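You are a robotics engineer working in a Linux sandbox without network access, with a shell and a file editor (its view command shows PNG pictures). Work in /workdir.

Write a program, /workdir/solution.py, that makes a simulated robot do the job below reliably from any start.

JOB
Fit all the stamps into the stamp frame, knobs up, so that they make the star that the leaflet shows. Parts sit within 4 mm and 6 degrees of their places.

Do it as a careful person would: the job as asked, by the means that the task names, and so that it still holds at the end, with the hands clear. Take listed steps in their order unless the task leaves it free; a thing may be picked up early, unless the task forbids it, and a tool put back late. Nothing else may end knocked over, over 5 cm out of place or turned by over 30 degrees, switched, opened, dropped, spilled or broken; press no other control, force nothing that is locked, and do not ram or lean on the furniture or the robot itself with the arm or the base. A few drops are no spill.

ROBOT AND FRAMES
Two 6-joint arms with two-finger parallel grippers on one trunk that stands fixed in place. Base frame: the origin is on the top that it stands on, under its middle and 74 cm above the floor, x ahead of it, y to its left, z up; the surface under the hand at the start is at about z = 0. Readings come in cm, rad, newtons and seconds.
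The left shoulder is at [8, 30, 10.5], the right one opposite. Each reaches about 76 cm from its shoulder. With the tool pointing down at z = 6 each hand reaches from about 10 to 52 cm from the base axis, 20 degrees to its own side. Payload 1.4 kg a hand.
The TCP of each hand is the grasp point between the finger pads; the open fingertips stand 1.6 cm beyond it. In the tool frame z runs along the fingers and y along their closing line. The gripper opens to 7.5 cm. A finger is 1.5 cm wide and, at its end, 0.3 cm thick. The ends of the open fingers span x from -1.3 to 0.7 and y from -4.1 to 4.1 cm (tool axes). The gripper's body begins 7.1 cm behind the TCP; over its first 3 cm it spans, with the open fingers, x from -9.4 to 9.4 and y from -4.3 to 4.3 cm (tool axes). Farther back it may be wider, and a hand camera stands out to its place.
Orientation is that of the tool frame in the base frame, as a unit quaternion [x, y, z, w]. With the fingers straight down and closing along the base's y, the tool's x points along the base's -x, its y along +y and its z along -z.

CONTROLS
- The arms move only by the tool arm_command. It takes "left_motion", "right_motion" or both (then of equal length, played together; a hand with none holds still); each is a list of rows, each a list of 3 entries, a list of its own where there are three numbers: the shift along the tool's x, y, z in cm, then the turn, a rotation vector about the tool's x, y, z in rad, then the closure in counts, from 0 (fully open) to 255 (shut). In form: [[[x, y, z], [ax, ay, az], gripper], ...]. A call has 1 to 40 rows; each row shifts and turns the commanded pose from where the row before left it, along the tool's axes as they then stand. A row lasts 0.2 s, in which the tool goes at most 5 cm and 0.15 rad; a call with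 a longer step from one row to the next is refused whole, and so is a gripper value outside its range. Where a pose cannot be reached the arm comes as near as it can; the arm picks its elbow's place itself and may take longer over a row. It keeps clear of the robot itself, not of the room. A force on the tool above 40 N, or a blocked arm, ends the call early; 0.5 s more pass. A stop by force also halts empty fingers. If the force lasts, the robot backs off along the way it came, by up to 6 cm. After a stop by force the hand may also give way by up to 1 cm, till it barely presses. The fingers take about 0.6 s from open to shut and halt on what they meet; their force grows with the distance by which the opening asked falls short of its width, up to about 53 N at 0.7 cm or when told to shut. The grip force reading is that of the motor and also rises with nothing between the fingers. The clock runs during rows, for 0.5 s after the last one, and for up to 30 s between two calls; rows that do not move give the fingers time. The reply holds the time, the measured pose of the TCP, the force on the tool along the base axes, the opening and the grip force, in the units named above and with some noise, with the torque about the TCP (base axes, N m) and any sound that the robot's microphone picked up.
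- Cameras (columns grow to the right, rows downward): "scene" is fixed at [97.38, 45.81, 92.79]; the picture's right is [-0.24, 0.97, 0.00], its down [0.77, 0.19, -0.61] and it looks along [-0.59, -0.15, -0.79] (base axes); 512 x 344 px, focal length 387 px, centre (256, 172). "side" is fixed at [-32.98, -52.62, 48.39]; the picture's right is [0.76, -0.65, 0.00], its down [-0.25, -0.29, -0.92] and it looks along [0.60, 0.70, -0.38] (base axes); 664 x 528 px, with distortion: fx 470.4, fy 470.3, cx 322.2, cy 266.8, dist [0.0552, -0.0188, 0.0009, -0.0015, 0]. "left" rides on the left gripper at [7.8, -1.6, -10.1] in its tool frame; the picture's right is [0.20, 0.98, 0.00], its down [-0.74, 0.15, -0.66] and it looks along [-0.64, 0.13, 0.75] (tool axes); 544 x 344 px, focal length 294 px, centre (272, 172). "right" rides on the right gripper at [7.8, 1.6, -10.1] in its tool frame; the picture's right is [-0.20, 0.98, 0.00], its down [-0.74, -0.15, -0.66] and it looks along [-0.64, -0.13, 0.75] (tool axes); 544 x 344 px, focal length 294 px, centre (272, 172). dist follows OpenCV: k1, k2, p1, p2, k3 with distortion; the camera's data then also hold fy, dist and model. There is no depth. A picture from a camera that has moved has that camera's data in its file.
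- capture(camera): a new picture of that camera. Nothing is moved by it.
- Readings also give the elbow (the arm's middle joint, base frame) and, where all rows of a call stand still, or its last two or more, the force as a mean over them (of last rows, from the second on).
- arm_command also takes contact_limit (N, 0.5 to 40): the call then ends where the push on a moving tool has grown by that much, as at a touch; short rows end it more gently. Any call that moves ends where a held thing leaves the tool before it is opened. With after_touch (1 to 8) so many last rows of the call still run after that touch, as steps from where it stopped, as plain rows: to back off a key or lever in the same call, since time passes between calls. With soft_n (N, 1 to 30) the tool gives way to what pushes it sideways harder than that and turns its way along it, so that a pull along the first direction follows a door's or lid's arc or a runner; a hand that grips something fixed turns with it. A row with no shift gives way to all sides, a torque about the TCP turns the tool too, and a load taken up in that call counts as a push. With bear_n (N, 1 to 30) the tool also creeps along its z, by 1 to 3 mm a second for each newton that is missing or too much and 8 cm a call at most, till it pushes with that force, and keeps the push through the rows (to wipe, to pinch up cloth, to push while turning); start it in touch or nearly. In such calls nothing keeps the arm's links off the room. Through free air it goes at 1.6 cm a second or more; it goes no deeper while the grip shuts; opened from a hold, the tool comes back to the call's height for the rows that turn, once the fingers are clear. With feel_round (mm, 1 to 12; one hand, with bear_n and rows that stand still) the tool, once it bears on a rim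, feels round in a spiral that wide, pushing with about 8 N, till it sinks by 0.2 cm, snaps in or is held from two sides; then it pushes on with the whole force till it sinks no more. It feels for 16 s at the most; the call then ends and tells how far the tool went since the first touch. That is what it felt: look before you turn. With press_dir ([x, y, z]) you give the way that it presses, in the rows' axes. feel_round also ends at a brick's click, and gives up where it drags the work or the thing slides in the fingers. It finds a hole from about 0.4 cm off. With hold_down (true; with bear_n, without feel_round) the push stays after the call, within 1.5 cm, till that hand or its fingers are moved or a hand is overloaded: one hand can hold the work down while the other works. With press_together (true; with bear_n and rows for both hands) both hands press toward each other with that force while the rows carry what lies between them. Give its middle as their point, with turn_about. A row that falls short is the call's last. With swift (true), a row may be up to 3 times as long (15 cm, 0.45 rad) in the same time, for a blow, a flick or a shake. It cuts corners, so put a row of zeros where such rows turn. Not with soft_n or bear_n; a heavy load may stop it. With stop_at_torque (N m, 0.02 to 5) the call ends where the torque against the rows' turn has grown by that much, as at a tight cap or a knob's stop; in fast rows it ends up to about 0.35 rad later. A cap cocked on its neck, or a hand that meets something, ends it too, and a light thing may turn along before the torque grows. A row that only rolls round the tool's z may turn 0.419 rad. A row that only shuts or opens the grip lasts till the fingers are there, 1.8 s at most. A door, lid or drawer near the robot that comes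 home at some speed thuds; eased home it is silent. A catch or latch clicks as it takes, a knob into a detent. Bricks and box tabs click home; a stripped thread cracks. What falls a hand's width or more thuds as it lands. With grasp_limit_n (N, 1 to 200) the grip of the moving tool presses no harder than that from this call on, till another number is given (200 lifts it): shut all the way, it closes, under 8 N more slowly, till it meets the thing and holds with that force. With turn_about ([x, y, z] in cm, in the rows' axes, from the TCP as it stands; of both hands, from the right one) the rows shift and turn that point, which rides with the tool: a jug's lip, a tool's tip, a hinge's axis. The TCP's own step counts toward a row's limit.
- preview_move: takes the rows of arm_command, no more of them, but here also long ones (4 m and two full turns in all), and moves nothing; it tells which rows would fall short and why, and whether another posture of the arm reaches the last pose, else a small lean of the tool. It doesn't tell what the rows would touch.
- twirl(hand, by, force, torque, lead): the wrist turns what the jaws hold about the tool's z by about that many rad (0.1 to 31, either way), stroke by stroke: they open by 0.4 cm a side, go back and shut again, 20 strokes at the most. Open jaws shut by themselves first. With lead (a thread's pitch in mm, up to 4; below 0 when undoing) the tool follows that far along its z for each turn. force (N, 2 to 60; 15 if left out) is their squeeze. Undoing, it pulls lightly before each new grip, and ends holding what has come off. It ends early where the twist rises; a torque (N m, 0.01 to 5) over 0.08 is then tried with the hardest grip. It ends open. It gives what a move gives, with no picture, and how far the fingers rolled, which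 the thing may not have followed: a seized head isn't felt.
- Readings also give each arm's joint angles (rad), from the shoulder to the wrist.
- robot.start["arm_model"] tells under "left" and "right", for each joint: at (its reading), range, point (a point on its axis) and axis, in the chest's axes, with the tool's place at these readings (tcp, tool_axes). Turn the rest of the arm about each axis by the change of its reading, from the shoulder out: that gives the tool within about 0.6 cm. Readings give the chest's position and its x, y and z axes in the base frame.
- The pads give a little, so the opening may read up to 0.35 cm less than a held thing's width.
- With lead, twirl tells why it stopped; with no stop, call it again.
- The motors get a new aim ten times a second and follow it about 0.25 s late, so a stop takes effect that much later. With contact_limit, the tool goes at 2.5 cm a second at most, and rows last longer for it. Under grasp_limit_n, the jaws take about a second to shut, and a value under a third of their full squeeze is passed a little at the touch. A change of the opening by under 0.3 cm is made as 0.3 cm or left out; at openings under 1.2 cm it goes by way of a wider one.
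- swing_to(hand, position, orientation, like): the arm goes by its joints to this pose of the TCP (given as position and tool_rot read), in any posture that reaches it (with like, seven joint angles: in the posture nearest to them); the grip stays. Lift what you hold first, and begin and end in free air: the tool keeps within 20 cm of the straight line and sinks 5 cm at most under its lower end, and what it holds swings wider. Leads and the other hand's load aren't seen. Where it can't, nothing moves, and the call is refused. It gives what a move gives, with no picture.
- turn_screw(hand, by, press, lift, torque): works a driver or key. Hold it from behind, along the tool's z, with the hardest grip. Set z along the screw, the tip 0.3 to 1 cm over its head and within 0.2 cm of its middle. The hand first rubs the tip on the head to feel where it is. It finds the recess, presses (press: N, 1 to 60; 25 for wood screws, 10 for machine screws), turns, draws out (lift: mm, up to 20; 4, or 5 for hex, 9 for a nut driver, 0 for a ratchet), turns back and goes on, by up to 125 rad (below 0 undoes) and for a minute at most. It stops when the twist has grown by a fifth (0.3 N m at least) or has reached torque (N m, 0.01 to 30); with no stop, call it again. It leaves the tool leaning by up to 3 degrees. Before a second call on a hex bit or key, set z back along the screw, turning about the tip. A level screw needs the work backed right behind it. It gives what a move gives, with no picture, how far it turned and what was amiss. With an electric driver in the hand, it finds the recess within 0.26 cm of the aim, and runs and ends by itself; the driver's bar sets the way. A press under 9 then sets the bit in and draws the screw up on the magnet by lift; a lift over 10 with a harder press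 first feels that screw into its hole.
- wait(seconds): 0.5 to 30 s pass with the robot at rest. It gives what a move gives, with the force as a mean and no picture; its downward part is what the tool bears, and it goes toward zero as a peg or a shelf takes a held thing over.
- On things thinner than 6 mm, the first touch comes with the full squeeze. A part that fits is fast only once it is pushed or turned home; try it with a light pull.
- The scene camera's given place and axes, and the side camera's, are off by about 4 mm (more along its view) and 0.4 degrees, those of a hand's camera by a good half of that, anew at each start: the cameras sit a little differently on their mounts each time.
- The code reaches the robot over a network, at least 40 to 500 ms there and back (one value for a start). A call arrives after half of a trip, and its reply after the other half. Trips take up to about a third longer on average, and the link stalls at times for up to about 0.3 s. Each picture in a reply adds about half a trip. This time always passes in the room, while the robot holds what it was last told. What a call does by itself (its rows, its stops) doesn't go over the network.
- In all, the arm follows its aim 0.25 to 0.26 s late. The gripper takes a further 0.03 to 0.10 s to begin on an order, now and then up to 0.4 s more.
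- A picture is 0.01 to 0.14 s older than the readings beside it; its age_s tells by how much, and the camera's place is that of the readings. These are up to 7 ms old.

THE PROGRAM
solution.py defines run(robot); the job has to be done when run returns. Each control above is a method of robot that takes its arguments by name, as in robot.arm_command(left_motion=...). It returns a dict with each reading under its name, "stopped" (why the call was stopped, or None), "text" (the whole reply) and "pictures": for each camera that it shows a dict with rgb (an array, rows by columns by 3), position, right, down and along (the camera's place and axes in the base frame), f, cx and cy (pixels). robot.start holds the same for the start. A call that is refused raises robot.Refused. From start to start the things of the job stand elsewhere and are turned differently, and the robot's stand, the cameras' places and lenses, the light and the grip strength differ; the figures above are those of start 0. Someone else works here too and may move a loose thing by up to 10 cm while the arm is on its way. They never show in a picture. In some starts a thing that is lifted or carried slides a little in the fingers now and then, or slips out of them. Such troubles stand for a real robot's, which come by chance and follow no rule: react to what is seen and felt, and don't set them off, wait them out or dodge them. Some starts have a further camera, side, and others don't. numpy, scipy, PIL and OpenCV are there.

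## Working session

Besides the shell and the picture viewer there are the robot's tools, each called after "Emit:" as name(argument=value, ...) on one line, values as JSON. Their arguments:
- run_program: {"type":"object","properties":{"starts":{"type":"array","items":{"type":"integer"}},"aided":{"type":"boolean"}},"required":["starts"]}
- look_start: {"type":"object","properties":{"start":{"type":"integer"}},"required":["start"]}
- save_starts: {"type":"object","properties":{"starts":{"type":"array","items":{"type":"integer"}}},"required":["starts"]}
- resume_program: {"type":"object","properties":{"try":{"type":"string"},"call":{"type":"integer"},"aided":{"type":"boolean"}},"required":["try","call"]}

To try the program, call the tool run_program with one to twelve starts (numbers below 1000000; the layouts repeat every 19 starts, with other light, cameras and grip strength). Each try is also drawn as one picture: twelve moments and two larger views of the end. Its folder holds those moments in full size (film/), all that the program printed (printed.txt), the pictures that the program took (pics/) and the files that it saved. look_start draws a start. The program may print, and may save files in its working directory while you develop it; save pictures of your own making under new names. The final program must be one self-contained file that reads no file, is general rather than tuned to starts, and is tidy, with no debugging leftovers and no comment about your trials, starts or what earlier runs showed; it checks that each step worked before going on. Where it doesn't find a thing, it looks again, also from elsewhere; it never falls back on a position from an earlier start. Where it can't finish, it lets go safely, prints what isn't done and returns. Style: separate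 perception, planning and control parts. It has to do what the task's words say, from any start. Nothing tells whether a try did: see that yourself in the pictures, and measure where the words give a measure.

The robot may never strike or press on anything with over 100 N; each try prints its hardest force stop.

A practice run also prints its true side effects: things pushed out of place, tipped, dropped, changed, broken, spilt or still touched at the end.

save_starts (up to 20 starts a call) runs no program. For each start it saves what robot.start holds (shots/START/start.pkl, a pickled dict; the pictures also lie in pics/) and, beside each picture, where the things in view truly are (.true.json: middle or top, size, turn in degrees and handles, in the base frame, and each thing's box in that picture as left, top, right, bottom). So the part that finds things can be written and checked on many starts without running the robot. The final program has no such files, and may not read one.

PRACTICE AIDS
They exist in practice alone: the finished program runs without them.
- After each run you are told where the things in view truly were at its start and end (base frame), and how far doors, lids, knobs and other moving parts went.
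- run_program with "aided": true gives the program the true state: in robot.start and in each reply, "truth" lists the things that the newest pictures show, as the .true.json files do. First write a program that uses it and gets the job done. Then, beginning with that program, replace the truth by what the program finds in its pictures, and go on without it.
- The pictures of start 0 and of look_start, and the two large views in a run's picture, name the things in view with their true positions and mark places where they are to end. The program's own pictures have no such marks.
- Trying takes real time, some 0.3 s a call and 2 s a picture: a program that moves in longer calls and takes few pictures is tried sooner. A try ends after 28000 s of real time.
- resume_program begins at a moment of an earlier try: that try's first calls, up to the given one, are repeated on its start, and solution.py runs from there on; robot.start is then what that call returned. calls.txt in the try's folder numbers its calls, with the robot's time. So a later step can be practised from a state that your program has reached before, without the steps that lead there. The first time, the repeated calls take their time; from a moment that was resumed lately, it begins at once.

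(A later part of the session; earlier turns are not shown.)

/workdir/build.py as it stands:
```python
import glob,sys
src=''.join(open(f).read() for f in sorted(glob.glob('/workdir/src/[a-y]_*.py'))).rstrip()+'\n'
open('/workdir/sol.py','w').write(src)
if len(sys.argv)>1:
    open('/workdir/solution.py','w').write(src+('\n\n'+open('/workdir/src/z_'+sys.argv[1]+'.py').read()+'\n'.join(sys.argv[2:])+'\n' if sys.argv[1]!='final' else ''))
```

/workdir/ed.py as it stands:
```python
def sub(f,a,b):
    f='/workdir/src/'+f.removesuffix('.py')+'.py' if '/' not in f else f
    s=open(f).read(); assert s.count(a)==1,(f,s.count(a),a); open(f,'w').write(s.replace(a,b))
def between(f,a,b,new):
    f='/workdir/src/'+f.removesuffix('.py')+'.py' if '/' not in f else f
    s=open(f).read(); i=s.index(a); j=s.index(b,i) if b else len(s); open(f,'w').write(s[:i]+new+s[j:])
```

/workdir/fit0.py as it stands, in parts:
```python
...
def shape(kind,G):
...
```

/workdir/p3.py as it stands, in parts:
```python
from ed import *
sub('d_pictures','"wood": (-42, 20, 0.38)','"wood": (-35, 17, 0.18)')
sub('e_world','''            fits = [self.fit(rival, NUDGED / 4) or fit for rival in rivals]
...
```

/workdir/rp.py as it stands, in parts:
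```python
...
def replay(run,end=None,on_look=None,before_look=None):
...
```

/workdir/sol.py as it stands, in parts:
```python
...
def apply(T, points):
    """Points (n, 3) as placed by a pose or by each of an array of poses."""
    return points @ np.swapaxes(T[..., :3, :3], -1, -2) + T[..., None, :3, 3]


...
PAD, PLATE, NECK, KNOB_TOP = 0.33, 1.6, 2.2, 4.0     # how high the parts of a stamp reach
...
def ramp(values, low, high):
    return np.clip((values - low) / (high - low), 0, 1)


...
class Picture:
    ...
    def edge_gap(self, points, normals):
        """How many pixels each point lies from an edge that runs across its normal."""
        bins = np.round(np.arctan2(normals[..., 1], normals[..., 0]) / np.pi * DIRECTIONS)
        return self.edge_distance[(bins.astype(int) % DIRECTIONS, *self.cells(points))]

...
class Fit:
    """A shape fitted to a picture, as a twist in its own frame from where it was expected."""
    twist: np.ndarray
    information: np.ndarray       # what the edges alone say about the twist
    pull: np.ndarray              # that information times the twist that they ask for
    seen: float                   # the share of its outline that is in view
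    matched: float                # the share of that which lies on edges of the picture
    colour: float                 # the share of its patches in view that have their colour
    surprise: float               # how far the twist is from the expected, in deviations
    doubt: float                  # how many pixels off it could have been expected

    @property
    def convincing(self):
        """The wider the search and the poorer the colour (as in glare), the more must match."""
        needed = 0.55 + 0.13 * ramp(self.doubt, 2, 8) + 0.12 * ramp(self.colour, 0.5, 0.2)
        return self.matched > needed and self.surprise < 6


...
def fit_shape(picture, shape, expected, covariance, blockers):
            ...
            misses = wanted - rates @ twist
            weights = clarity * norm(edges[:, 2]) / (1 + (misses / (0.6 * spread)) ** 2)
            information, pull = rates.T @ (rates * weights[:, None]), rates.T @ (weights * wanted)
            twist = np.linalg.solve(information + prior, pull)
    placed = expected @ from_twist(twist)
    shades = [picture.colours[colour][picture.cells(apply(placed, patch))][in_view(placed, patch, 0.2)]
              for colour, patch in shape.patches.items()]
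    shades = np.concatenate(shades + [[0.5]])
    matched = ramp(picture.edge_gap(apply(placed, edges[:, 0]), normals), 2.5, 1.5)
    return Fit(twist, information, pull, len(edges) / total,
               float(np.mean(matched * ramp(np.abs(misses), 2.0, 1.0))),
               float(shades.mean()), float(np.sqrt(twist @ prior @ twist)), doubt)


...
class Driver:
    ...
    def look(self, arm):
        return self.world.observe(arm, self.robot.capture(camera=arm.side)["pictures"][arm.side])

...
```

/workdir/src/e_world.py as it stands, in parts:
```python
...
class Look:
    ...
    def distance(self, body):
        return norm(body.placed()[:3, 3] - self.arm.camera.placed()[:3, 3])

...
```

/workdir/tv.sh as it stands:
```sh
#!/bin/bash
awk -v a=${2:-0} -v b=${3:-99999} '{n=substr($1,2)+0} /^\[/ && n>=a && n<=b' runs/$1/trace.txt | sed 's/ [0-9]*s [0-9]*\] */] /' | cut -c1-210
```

View /workdir/v/a.png

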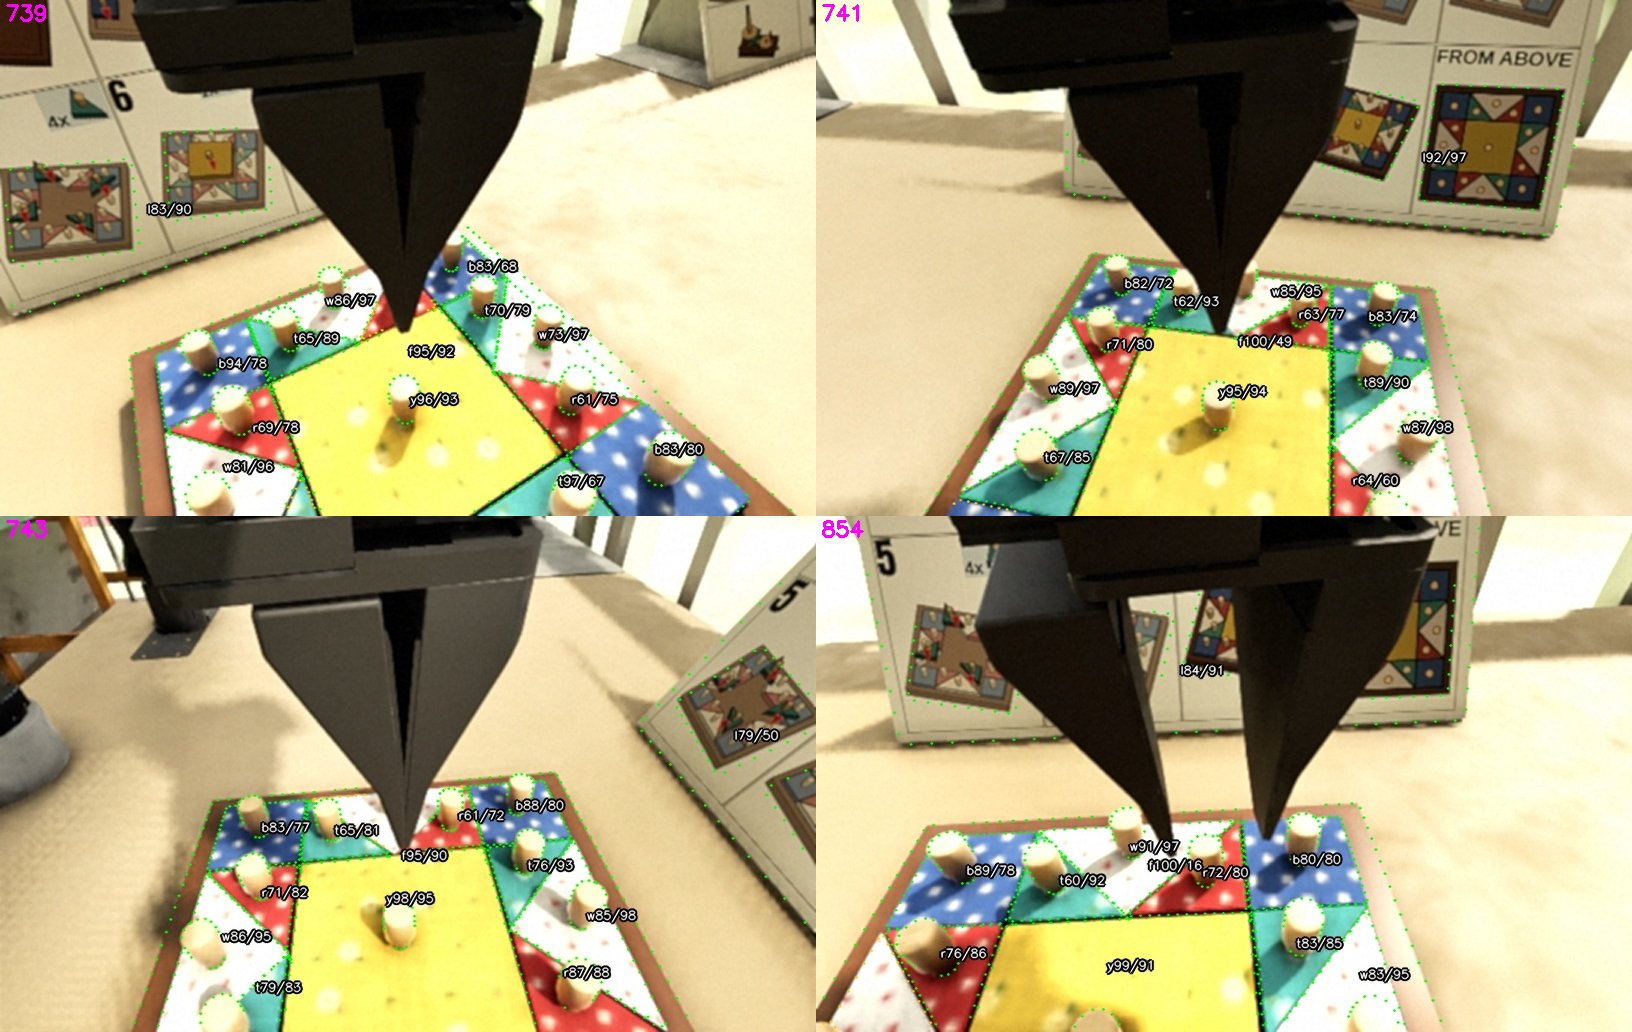

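```bash
cd /workdir && grep -n "wh\*" runs/012_start30/trace.txt | cut -c1-160; ./tv.sh 012_start35 586 600 | cut -c1-230;  ./tv.sh 012_start35 676 722 | grep "wh\*\|PICK\|SETB\|LACK" | cut -c1-230;  grep "wh\*\|ye\*" runs/012_start35/trace.txt | tail -n +6 | cut -c1-200
```

```text
2:[0 0s 7]   look r [ 39.58 -29.39  12.57] fi*94 le*90 fr*77 wh*97 te*94 |   
4:[5 10s 21]   look r [ 42.2  -51.15  14.17] te95 te91 te96 bl*90 wh*75 |   
7:[11 20s 39]   look r [42.56 -5.61 13.92] bl85 le76 wh*97 |   
15:[27 46s 88]   look r [ 20.46 -48.66  14.07] re86 re92 bl96 te88 wh85 te94 te65 wh*93 |   
[586] SETBACK stopped in row 8 (right hand): the held thing left the tool; the commanded pose is now the measured one
[588] look r [ 32.37 -18.13  11.19] re89 te95 bl92 wh96 re94 re90 le84 fr72 bl73 wh*86 | MISSED red#84(37.7,-9.8,1.60,-133/0.0) MISSED blue#90(41.9,-8.9,1.61,-178/0.0) MISSED teal#114(30.8,-10.0,1.61,137/0.0) M
[590] look r [ 24.32 -15.55  13.78] fr85 re92 bl95 wh94 te97 te84 bl89 wh91 te86 re88 wh92 bl84 wh78 le83 re76 | MISSED red#84(37.7,-9.8,1.60,-133/0.0) MISSED blue#90(41.9,-8.9,1.61,-178/0.0) MISSED teal#114(30
[592] look r [ 28.06 -18.32  13.93] te95 wh93 te88 wh94 re89 bl93 bl95 bl91 le92 re81 | MISSED red#84(37.7,-9.8,1.60,-133/0.0) MISSED blue#90(41.9,-8.9,1.61,-178/0.0) MISSED teal#114(30.8,-10.0,1.61,137/0.0) MI
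[594] look r [28.89 -6.86 15.06] bl92 wh93 re92 te96 bl87 le77 wh*84 | MISSED frame#126(34.5,-16.8,0.01,2/0.0) MISSED red#84(37.7,-9.8,1.60,-133/0.0) MISSED blue#90(41.9,-8.9,1.61,-178/0.0) MISSED teal#114(30.8
[596] look r [ 16.82 -21.98  13.21] fr64 bl91 wh96 re93 bl85 ye*96 | MISSED red#84(37.7,-9.8,1.60,-133/0.0) MISSED blue#90(41.9,-8.9,1.61,-178/0.0) MISSED teal#114(30.8,-10.0,1.61,137/0.0) MISSED teal#132(41.3,
[598] look r [ 38.22 -17.84  15.14] fr80 wh80 re93 te81 bl89 bl96 te92 ye99 le83 | MISSED red#84(37.7,-9.8,1.60,-133/0.0) MISSED teal#114(30.8,-10.0,1.61,137/0.0)  
[600] look r [ 15.65 -17.64  13.12] fr95 wh92 re87 te93 bl90 ye90 re90 wh95 te97 te84 re91 wh94 bl88 le84 wh83 | MISSED red#84(37.7,-9.8,1.60,-133/0.0) MISSED teal#114(30.8,-10.0,1.61,137/0.0)  
[681] LACKING ['white']
[681] PICK right yellow#174(33.4,-9.0,5.59,5/0.1) tilt 10 cost 1.43 -> [ 34.   -41.06]
[703] LACKING ['white']
[703] SETBACK no stamp can be fetched
[721] PICK right teal#114(31.2,-11.2,1.61,135/0.0) tilt 10 cost 0.97 -> [14.   -3.05]
[594 674s 929]   look r [28.89 -6.86 15.06] bl92 wh93 re92 te96 bl87 le77 wh*84 | MISSED frame#126(34.5,-16.8,0.01,2/0.0) MISSED red#84(37.7,-9.8,1.60,-133/0.0) MISSED blue#90(41.9,-8.9,1.61,-178/0.0)
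[596 682s 938]   look r [ 16.82 -21.98  13.21] fr64 bl91 wh96 re93 bl85 ye*96 | MISSED red#84(37.7,-9.8,1.60,-133/0.0) MISSED blue#90(41.9,-8.9,1.61,-178/0.0) MISSED teal#114(30.8,-10.0,1.61,137/0.0) 
[667 806s 1048]   look l [19.23 -0.77 14.89] fr86 bl81 ye99 te68 bl71 wh77 re87 le86 wh*82 | MISSED red#84(37.7,-9.8,1.60,-133/0.0)  
[675 818s 1061]   look l [29.21 21.65 14.06] fr92 ye100 bl76 wh84 re88 bl73 le92 wh*77 |   
```

```bash
cd /workdir && python - <<'E'
import cv2,numpy as np
ims=[cv2.imread(f'runs/{r}/ov/{n:04d}.jpg') for r,n in (('012_start30',5),('012_start35',588),('012_start35',594),('012_start35',667))]
cv2.imwrite('v/a.png',np.vstack([np.hstack(ims[:2]),np.hstack(ims[2:])]))
E
```

```text
(no output)
```

View /workdir/v/a.png

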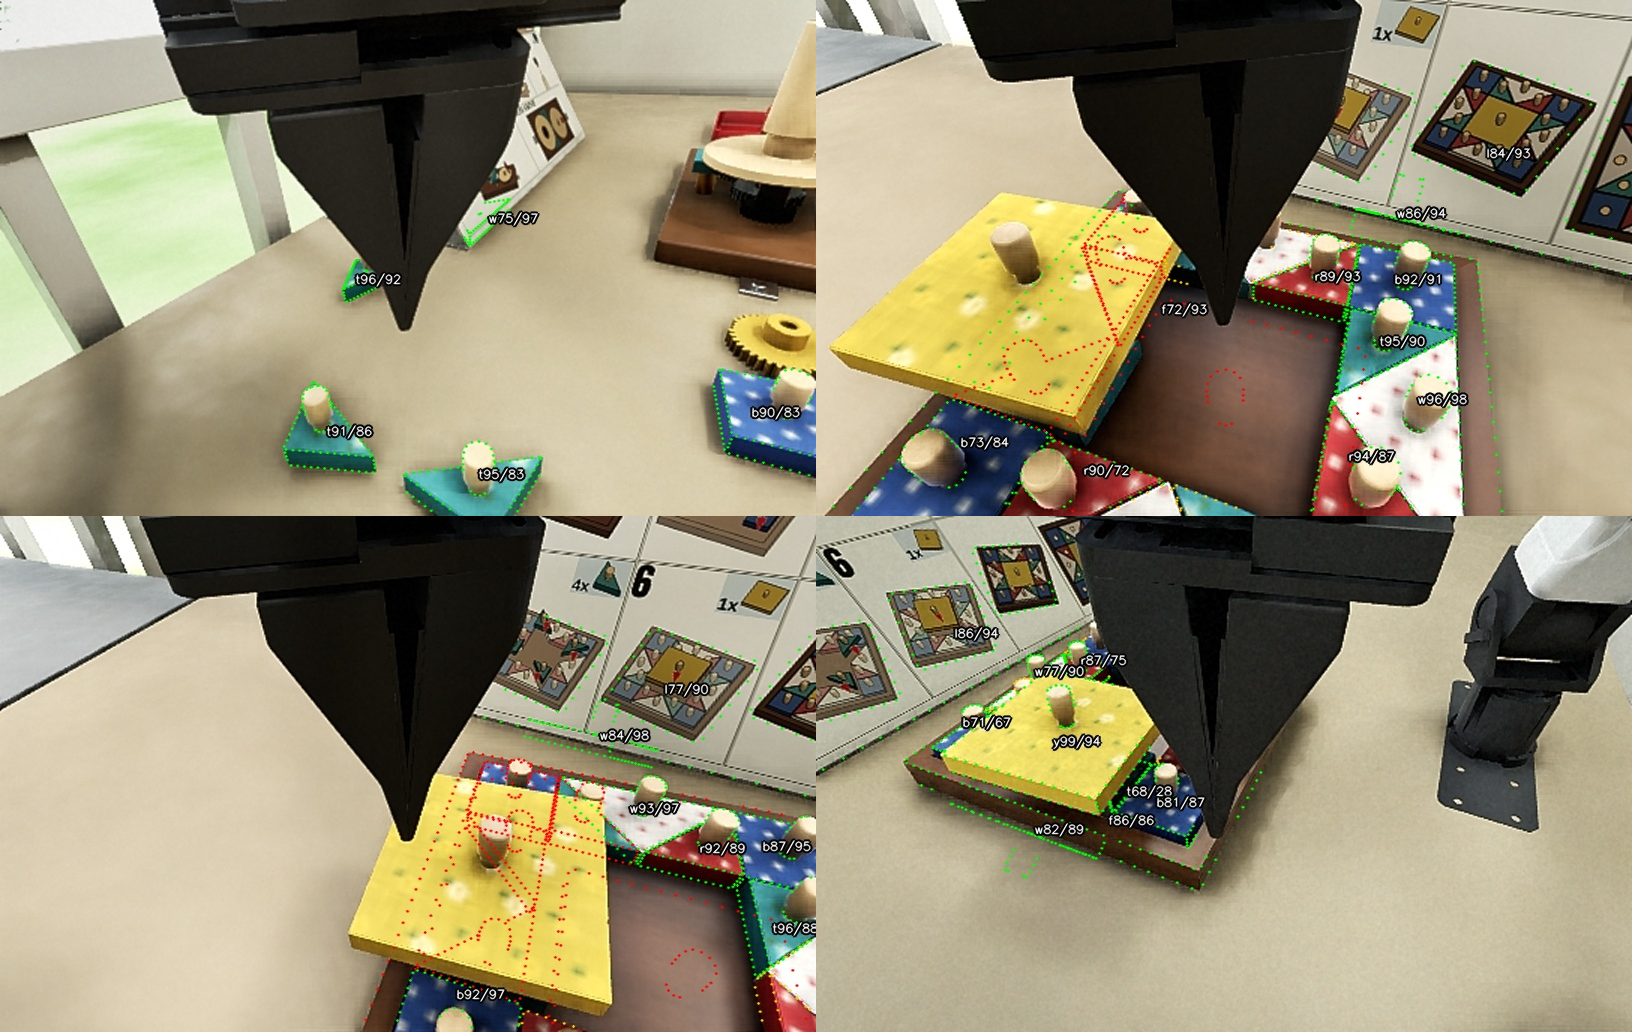

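```bash
cd /workdir && export OMP_NUM_THREADS=1; cat > e3.py <<'E'
from ed import *
sub('d_pictures','''    colour: float                 # the share of its patches''','''    knob: float                   # the same for a stamp's knob alone
    colour: float                 # the share of its patches''')
sub('d_pictures','''    matched = ramp(picture.edge_gap(apply(placed, edges[:, 0]), normals), 2.5, 1.5)
    return Fit(twist, information, pull, len(edges) / total,
               float(np.mean(matched * ramp(np.abs(misses), 2.0, 1.0))),
               float(shades.mean()), float(np.sqrt(twist @ prior @ twist)), doubt)''','''    matched = ramp(picture.edge_gap(apply(placed, edges[:, 0]), normals), 2.5, 1.5)
    matched *= ramp(np.abs(misses), 2.0, 1.0)
    knob = np.append(matched[edges[:, 0, 2] > NECK], 0.5)
    return Fit(twist, information, pull, len(edges) / total, matched.mean(), knob.mean(), shades.mean(),
               np.sqrt(twist @ prior @ twist), doubt)''')
E
python e3.py; python build.py; cat > t32.py <<'E'
from rp import *
for run in sys.argv[1:]:
    rec=[]
    def on(i,w,look,r):
        for b,f in look.fits.items():
            if b.shape.is_stamp and b.sightings==1: rec.append((b,f,look.distance(b)))
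    w=replay(run,36,on)
    print(run[4:],' '.join(f'{b.shape.name[0]}{f.matched*100:.0f}/{f.knob*100:.0f}@{d:.0f}' + ('!' if b.sightings<2 or b.missed else '') for b,f,d in rec if f.knob<.6 or b.sightings<2 or b.missed or f.matched<.78),flush=True)
E
(timeout 560 python t32.py 012_start{20,28,29,30,31,32,33,34} & timeout 560 python t32.py 012_start{35,37} 011_start{19,24,25,26,27,36}; wait)
```

```text
start20 r79/51@55 b83/42@43
start35 w69/4@48
start28 w89/59@31 r69/93@37 t71/81@32
start37 
start29 t70/50@44 w90/96@38!
start19 w68/20@50
start30 b82/28@45 r83/42@43
start24 w71/8@52
start31 w71/5@34 r77/62@56 b76/62@35
start25 t91/50@27 y92/59@29 w97/50@28 r71/73@38
start26 r72/62@33 y90/44@56
start32 
start33 t82/55@44
start27 t83/25@47
start34 b88/50@26 r75/88@33 r81/29@37 w75/88@32
start36 w91/50@29 r82/50@37
```

```bash
cd /workdir; wc -l src/*.py; cat build.py; cat ed.py
```

```text
   140 src/a_geometry.py
   138 src/b_things.py
    92 src/c_robot.py
   256 src/d_pictures.py
   515 src/e_world.py
   215 src/f_paths.py
   298 src/g_moves.py
   444 src/h_control.py
    67 src/z_dev.py
    30 src/z_steps.py
  2195 total
import glob,sys
src=''.join(open(f).read() for f in sorted(glob.glob('/workdir/src/[a-y]_*.py'))).rstrip()+'\n'
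open('/workdir/sol.py','w').write(src)
if len(sys.argv)>1:
    open('/workdir/solution.py','w').write(src+('\n\n'+open('/workdir/src/z_'+sys.argv[1]+'.py').read()+'\n'.join(sys.argv[2:])+'\n' if sys.argv[1]!='final' else ''))
def sub(f,a,b):
    f='/workdir/src/'+f.removesuffix('.py')+'.py' if '/' not in f else f
    s=open(f).read(); assert s.count(a)==1,(f,s.count(a),a); open(f,'w').write(s.replace(a,b))
def between(f,a,b,new):
    f='/workdir/src/'+f.removesuffix('.py')+'.py' if '/' not in f else f
    s=open(f).read(); i=s.index(a); j=s.index(b,i) if b else len(s); open(f,'w').write(s[:i]+new+s[j:])
```

```bash
cd /workdir; cat src/a_geometry.py src/b_things.py
```

```text
"""Fits the 17 stamps into the stamp frame so that they make the star of the leaflet.

Perception fits models of the frame, the stamps and the leaflet to the hand cameras' pictures
and calibrates the arms from the same fits. Planning chooses arms, grips and free paths.
Control carries each stamp to its place under the camera's watch and checks the result.
Lengths are in cm, angles in rad, poses are 4 x 4 matrices in the base frame.
"""
import collections
import functools
import itertools
from dataclasses import dataclass

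import cv2
import numpy as np
from scipy.spatial.transform import Rotation

# ======================================================================================
# Geometry
# ======================================================================================

X, Y, Z = AXES = np.eye(3)
QUARTER = np.pi / 2


def norm(vectors):
    return np.linalg.norm(vectors, axis=-1)


def unit(vectors):
    return vectors / np.maximum(norm(vectors), 1e-9)[..., None]


def stack(*columns):
    return np.stack(np.broadcast_arrays(*columns), -1).astype(float)


def skew(v):
    return np.array([[0, -v[2], v[1]], [v[2], 0, -v[0]], [-v[1], v[0], 0]])


def about(axis, angle):
    """Rotation matrices about one axis, for an angle or an array of angles."""
    angle, k = np.asarray(angle, float)[..., None, None], skew(axis)
    return AXES + np.sin(angle) * k + (1 - np.cos(angle)) * (k @ k)


def pose(position=(0, 0, 0), rotation=AXES):
    position = np.asarray(position, float)
    T = np.zeros(np.broadcast_shapes(position.shape[:-1], rotation.shape[:-2]) + (4, 4))
    T[..., :3, :3], T[..., :3, 3], T[..., 3, 3] = rotation, position, 1
    return T


def level_pose(x, y, yaw, z=0.0):
    return pose(stack(x, y, z), about(Z, yaw))


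def inverse(T):
    back = np.swapaxes(T[..., :3, :3], -1, -2)
    return pose(-(back @ T[..., :3, 3:])[..., 0], back)


def apply(T, points):
    """Points (n, 3) as placed by a pose or by each of an array of poses."""
    return points @ np.swapaxes(T[..., :3, :3], -1, -2) + T[..., None, :3, 3]


def from_twist(twist):
    return pose(twist[..., :3], Rotation.from_rotvec(twist[..., 3:]).as_matrix())


def to_twist(T):
    return np.concatenate([T[..., :3, 3], Rotation.from_matrix(T[..., :3, :3]).as_rotvec()], -1)


def adjoint(T):
    R = T[:3, :3]
    return np.block([[R, skew(T[:3, 3]) @ R], [0 * R, R]])


def yaw_of(T):
    return np.arctan2(T[1, 0] - T[0, 1], T[0, 0] + T[1, 1])


def slope_of(T):
    return np.arccos(np.clip(T[2, 2], -1, 1))


def square(side):
    return np.array([[-1, -1], [1, -1], [1, 1], [-1, 1]]) * side / 2


def triangle(height):
    """A right-angled triangle about its centroid, the right angle toward +y."""
    return np.array([[-1, -1 / 3], [1, -1 / 3], [0, 2 / 3]]) * height


def circle(radius, count=10):
    angle = np.arange(count) * 2 * np.pi / count
    return radius * stack(np.cos(angle), np.sin(angle))


def at_height(outline, z):
    return stack(outline[:, 0], outline[:, 1], z)


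def prism(outline, bottom, top):
    """A convex solid as 12 planes (outward normal, offset), from a counter-clockwise outline."""
    sides = np.roll(outline, -1, 0) - outline
    normals = unit(stack(sides[:, 1], -sides[:, 0], 0))
    planes = np.vstack([np.c_[normals, (normals[:, :2] * outline).sum(1)],
                        [0, 0, 1, top], [0, 0, -1, -bottom]])
    return np.resize(planes, (12, 4))


def box(x, y, z):
    return prism(np.array([[x[0], y[0]], [x[1], y[0]], [x[1], y[1]], [x[0], y[1]]], float), *z)


def move_solids(T, solids, growth=0.0):
    normals = solids[..., :3] @ T[:3, :3].T
    return np.concatenate([normals, (solids[..., 3] + normals @ T[:3, 3] + growth)[..., None]], -1)


def distance_to(solids, points):
    """A lower bound of each point's distance from the nearest solid, negative inside one."""
    heights = points @ solids[..., :3].reshape(-1, 3).T - solids[..., 3].ravel()
    return heights.reshape(points.shape[:-1] + solids.shape[:2]).max(-1).min(-1)


def in_sight(eye, points, solids):
    """Which of the points can be seen from the eye past the solids."""
    room = solids[..., 3] - solids[..., :3] @ eye
    rate = np.tensordot(points - eye, solids[..., :3], (1, 2))
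    crossing = room / np.where(np.abs(rate) < 1e-9, 1e-9, rate)
    enters = np.where(rate < -1e-9, crossing, 0).max(-1)
    leaves = np.where(rate < -1e-9, 1, crossing).min(-1)
    return ~(enters < np.minimum(leaves, 1)).any(-1)


# ======================================================================================
# The things of the job
# ======================================================================================

PITCH = 5.08                      # the star is drawn on a grid of 4 x 4 such cells
PAD, PLATE, NECK, KNOB_TOP = 0.33, 1.6, 2.2, 4.0     # how high the parts of a stamp reach
KNOB_RADIUS, KNOB_MIDDLE = 0.74, 3.05
FRAME_OUTER, FRAME_MOUTH, FRAME_INNER = 23.24, 20.72, 20.43
FRAME_FOOT, FRAME_FLOOR, FRAME_RIM = 0.36, 1.6, 2.52
LEAFLET_WIDTH, LEAFLET_HEIGHT, LEAFLET_LEAN = 42.0, 29.7, np.radians(30)
PLAN_MIDDLE, PLAN_SIDE = np.array([14.95, 6.5]), 9.2    # the leaflet's view from above
ORDER = ("blue", "white", "red", "teal", "yellow")      # the leaflet's steps


@dataclass(eq=False)
class Shape:
    """What a thing looks like and what room it takes, in its own frame."""
    name: str
    edges: np.ndarray             # samples (n, 3, 3): point, tangent, way faced times its trust
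    patches: dict                 # colour -> points on the thing that show it
    solids: np.ndarray
    around: np.ndarray = None     # points beside the thing
    bulk: np.ndarray = None       # what the fingers keep their margin from
    outline: np.ndarray = None    # a stamp's plate
    turns: int = 1                # it looks the same in so many turns about z

    @property
    def radius(self):
        return norm(self.edges[:, 0, :2]).max()

    @property
    def like_turns(self):
        return level_pose(0, 0, 2 * np.pi * np.arange(self.turns) / self.turns)

    @property
    def is_stamp(self):
        return self.outline is not None


def edge_samples(corners, step, facing=None, closed=True, trust=1.0):
    """Samples along a polygon's sides; without facing, each faces outward."""
    samples = []
    for a, b in zip(corners, np.roll(corners, -1, 0) if closed else corners[1:]):
        count, along = max(1, round(norm(b - a) / step)), unit(b - a)
        faces = trust * (np.cross(along, Z) if facing is None else facing)
        samples += [(a + (b - a) * (k + 0.5) / count, along, faces) for k in range(count)]
    return np.array(samples)


def stamp_shape(colour, outline, turns):
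    """The edge between the plate's top and a side in view is blurred by a chamfer and a label."""
    size = norm(outline).max()
    uprights = [(np.r_[corner - 0.06 * unit(corner), z], Z, unit(np.r_[corner, 0]))
                for corner in outline for z in (0.7, 1.0, 1.3)]
    edges = np.vstack([edge_samples(at_height(outline[::-1], PLATE), size / 10),
                       edge_samples(at_height(outline, PLATE + 0.03), size / 10, trust=0.15),
                       edge_samples(at_height(outline, PAD), size / 10, trust=0.5), uprights,
                       edge_samples(at_height(circle(0.66, 12)[::-1], KNOB_TOP), 1),
                       edge_samples(at_height(circle(0.42), PLATE), 1)])
    face = np.vstack([edge_samples(at_height(outline * scale, PLATE), size / 4)[:, 0]
                      for scale in (0.82, 0.62)])
    rim = edge_samples(at_height(outline, (PAD + PLATE) / 2), size / 3)
    knob = prism(circle(KNOB_RADIUS + 0.04), NECK, KNOB_TOP)
    solids, bulk = (np.array([prism(outline, PAD, top), knob]) for top in (PLATE, PLATE - 0.3))
    return Shape(colour, edges, {colour: face}, solids, rim[:, 0] + 1.1 * rim[:, 2], bulk, outline, turns)


def frame_shape():
    outer, inner = FRAME_OUTER / 2, FRAME_INNER / 2
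    edges = np.vstack([edge_samples(at_height(square(FRAME_OUTER), FRAME_RIM), 0.7, Z),
                       edge_samples(at_height(square(FRAME_OUTER), FRAME_FOOT), 1.0),
                       edge_samples(at_height(square(FRAME_MOUTH), FRAME_RIM), 1.0, Z),
                       edge_samples(at_height(square(FRAME_INNER)[::-1], FRAME_FLOOR), 1.5)])
    wall = box((inner + 0.15, outer), (-outer, outer), (FRAME_FOOT, FRAME_RIM))
    solids = [move_solids(level_pose(0, 0, k * QUARTER), wall) for k in range(4)]
    solids.append(prism(square(FRAME_OUTER), FRAME_FOOT, FRAME_FLOOR))
    rim = edge_samples(at_height(square(outer + inner), FRAME_RIM), 1.5)[:, 0]
    around = edge_samples(at_height(square(FRAME_OUTER + 4), 1.4), 2.0)[:, 0]
    return Shape("frame", edges, {"wood": rim}, np.array(solids), around, np.array(solids), turns=4)


def on_leaflet(points):
    """From cm right of the leaflet's middle and up from its foot into the leaflet's frame."""
    right, up = np.asarray(points, float).T
    return stack(up * np.sin(LEAFLET_LEAN), -right, up * np.cos(LEAFLET_LEAN) + 0.3)


def leaflet_shape():
    half, scale = LEAFLET_WIDTH / 2, PLAN_SIDE / FRAME_OUTER
    front = np.array([-np.cos(LEAFLET_LEAN), 0, np.sin(LEAFLET_LEAN)])
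    sketch = np.array([[0.0, 4.63], [7.5, 3.27], [9.36, 9.75], [1.84, 10.95]])
    sketches = [sketch + shift for shift in ((0, 0), (-9.7, -1.4), (-19.9, -1.4))]
    border = [[-half, 14], [-half, 0], [half, 0], [half, 14]]
    drawings = [square(PLAN_SIDE) + PLAN_MIDDLE] + sketches
    edges = np.vstack([edge_samples(on_leaflet(border), 1.5, front, closed=False)] +
                      [edge_samples(on_leaflet(lines), 1.0, front) for lines in drawings])
    middles = [PLAN_MIDDLE, sketches[0].mean(0) + [0, 0.3], sketches[1].mean(0) + [0, 1.2]]
    patches = {"yellow": on_leaflet(np.vstack([square(1.6) + middle for middle in middles])),
               "blue": on_leaflet(np.vstack([square(1.2) + corner + PLAN_MIDDLE
                                             for corner in square(3 * PITCH * scale)]))}
    top = on_leaflet([[0, LEAFLET_HEIGHT]])[0]
    solid = box((0, top[0] + 2), (-half, half), (0, top[2]))
    solid[-1] = np.r_[front, 0]
    return Shape("leaflet", edges, patches, solid[None])


STAMPS = {"blue": stamp_shape("blue", square(4.99), 4),
          "white": stamp_shape("white", triangle(4.97), 1),
          "red": stamp_shape("red", triangle(3.48), 1),
          "teal": stamp_shape("teal", triangle(3.48), 1),
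          "yellow": stamp_shape("yellow", square(10.07), 4)}
FRAME, LEAFLET = frame_shape(), leaflet_shape()


@dataclass(eq=False)
class Place:
    """A stamp's place, as poses in the frame."""
    colour: str
    nominal: np.ndarray
    target: np.ndarray            # a little toward the rim, which leaves room for later stamps


def star_places(red_on_right=True):
    """The 17 places in the leaflet's order. Right is as seen from the middle toward a wall."""
    def place(colour, side, x, y, yaw, outward):
        return Place(colour, *(level_pose(0, 0, side * QUARTER) @
                               level_pose(x * PITCH + dx, y * PITCH + dy, yaw, FRAME_FLOOR)
                               for dx, dy in ((0, 0), outward)))

    places = [place("yellow", 0, 0, 0, 0, (0, 0))]
    for side in range(4):
        places.append(place("blue", side, 1.5, 1.5, 0, (0.1, 0.1)))
        places.append(place("white", side, 0, 5 / 3, np.pi, (0, 0.11)))
        for colour, s in (("red", 1), ("teal", -1)) if red_on_right else (("red", -1), ("teal", 1)):
            places.append(place(colour, side, s * 2 / 3, 4 / 3, np.pi + s * np.pi / 4, (s * 0.07, 0.17)))
    return sorted(places, key=lambda p: ORDER.index(p.colour))
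```

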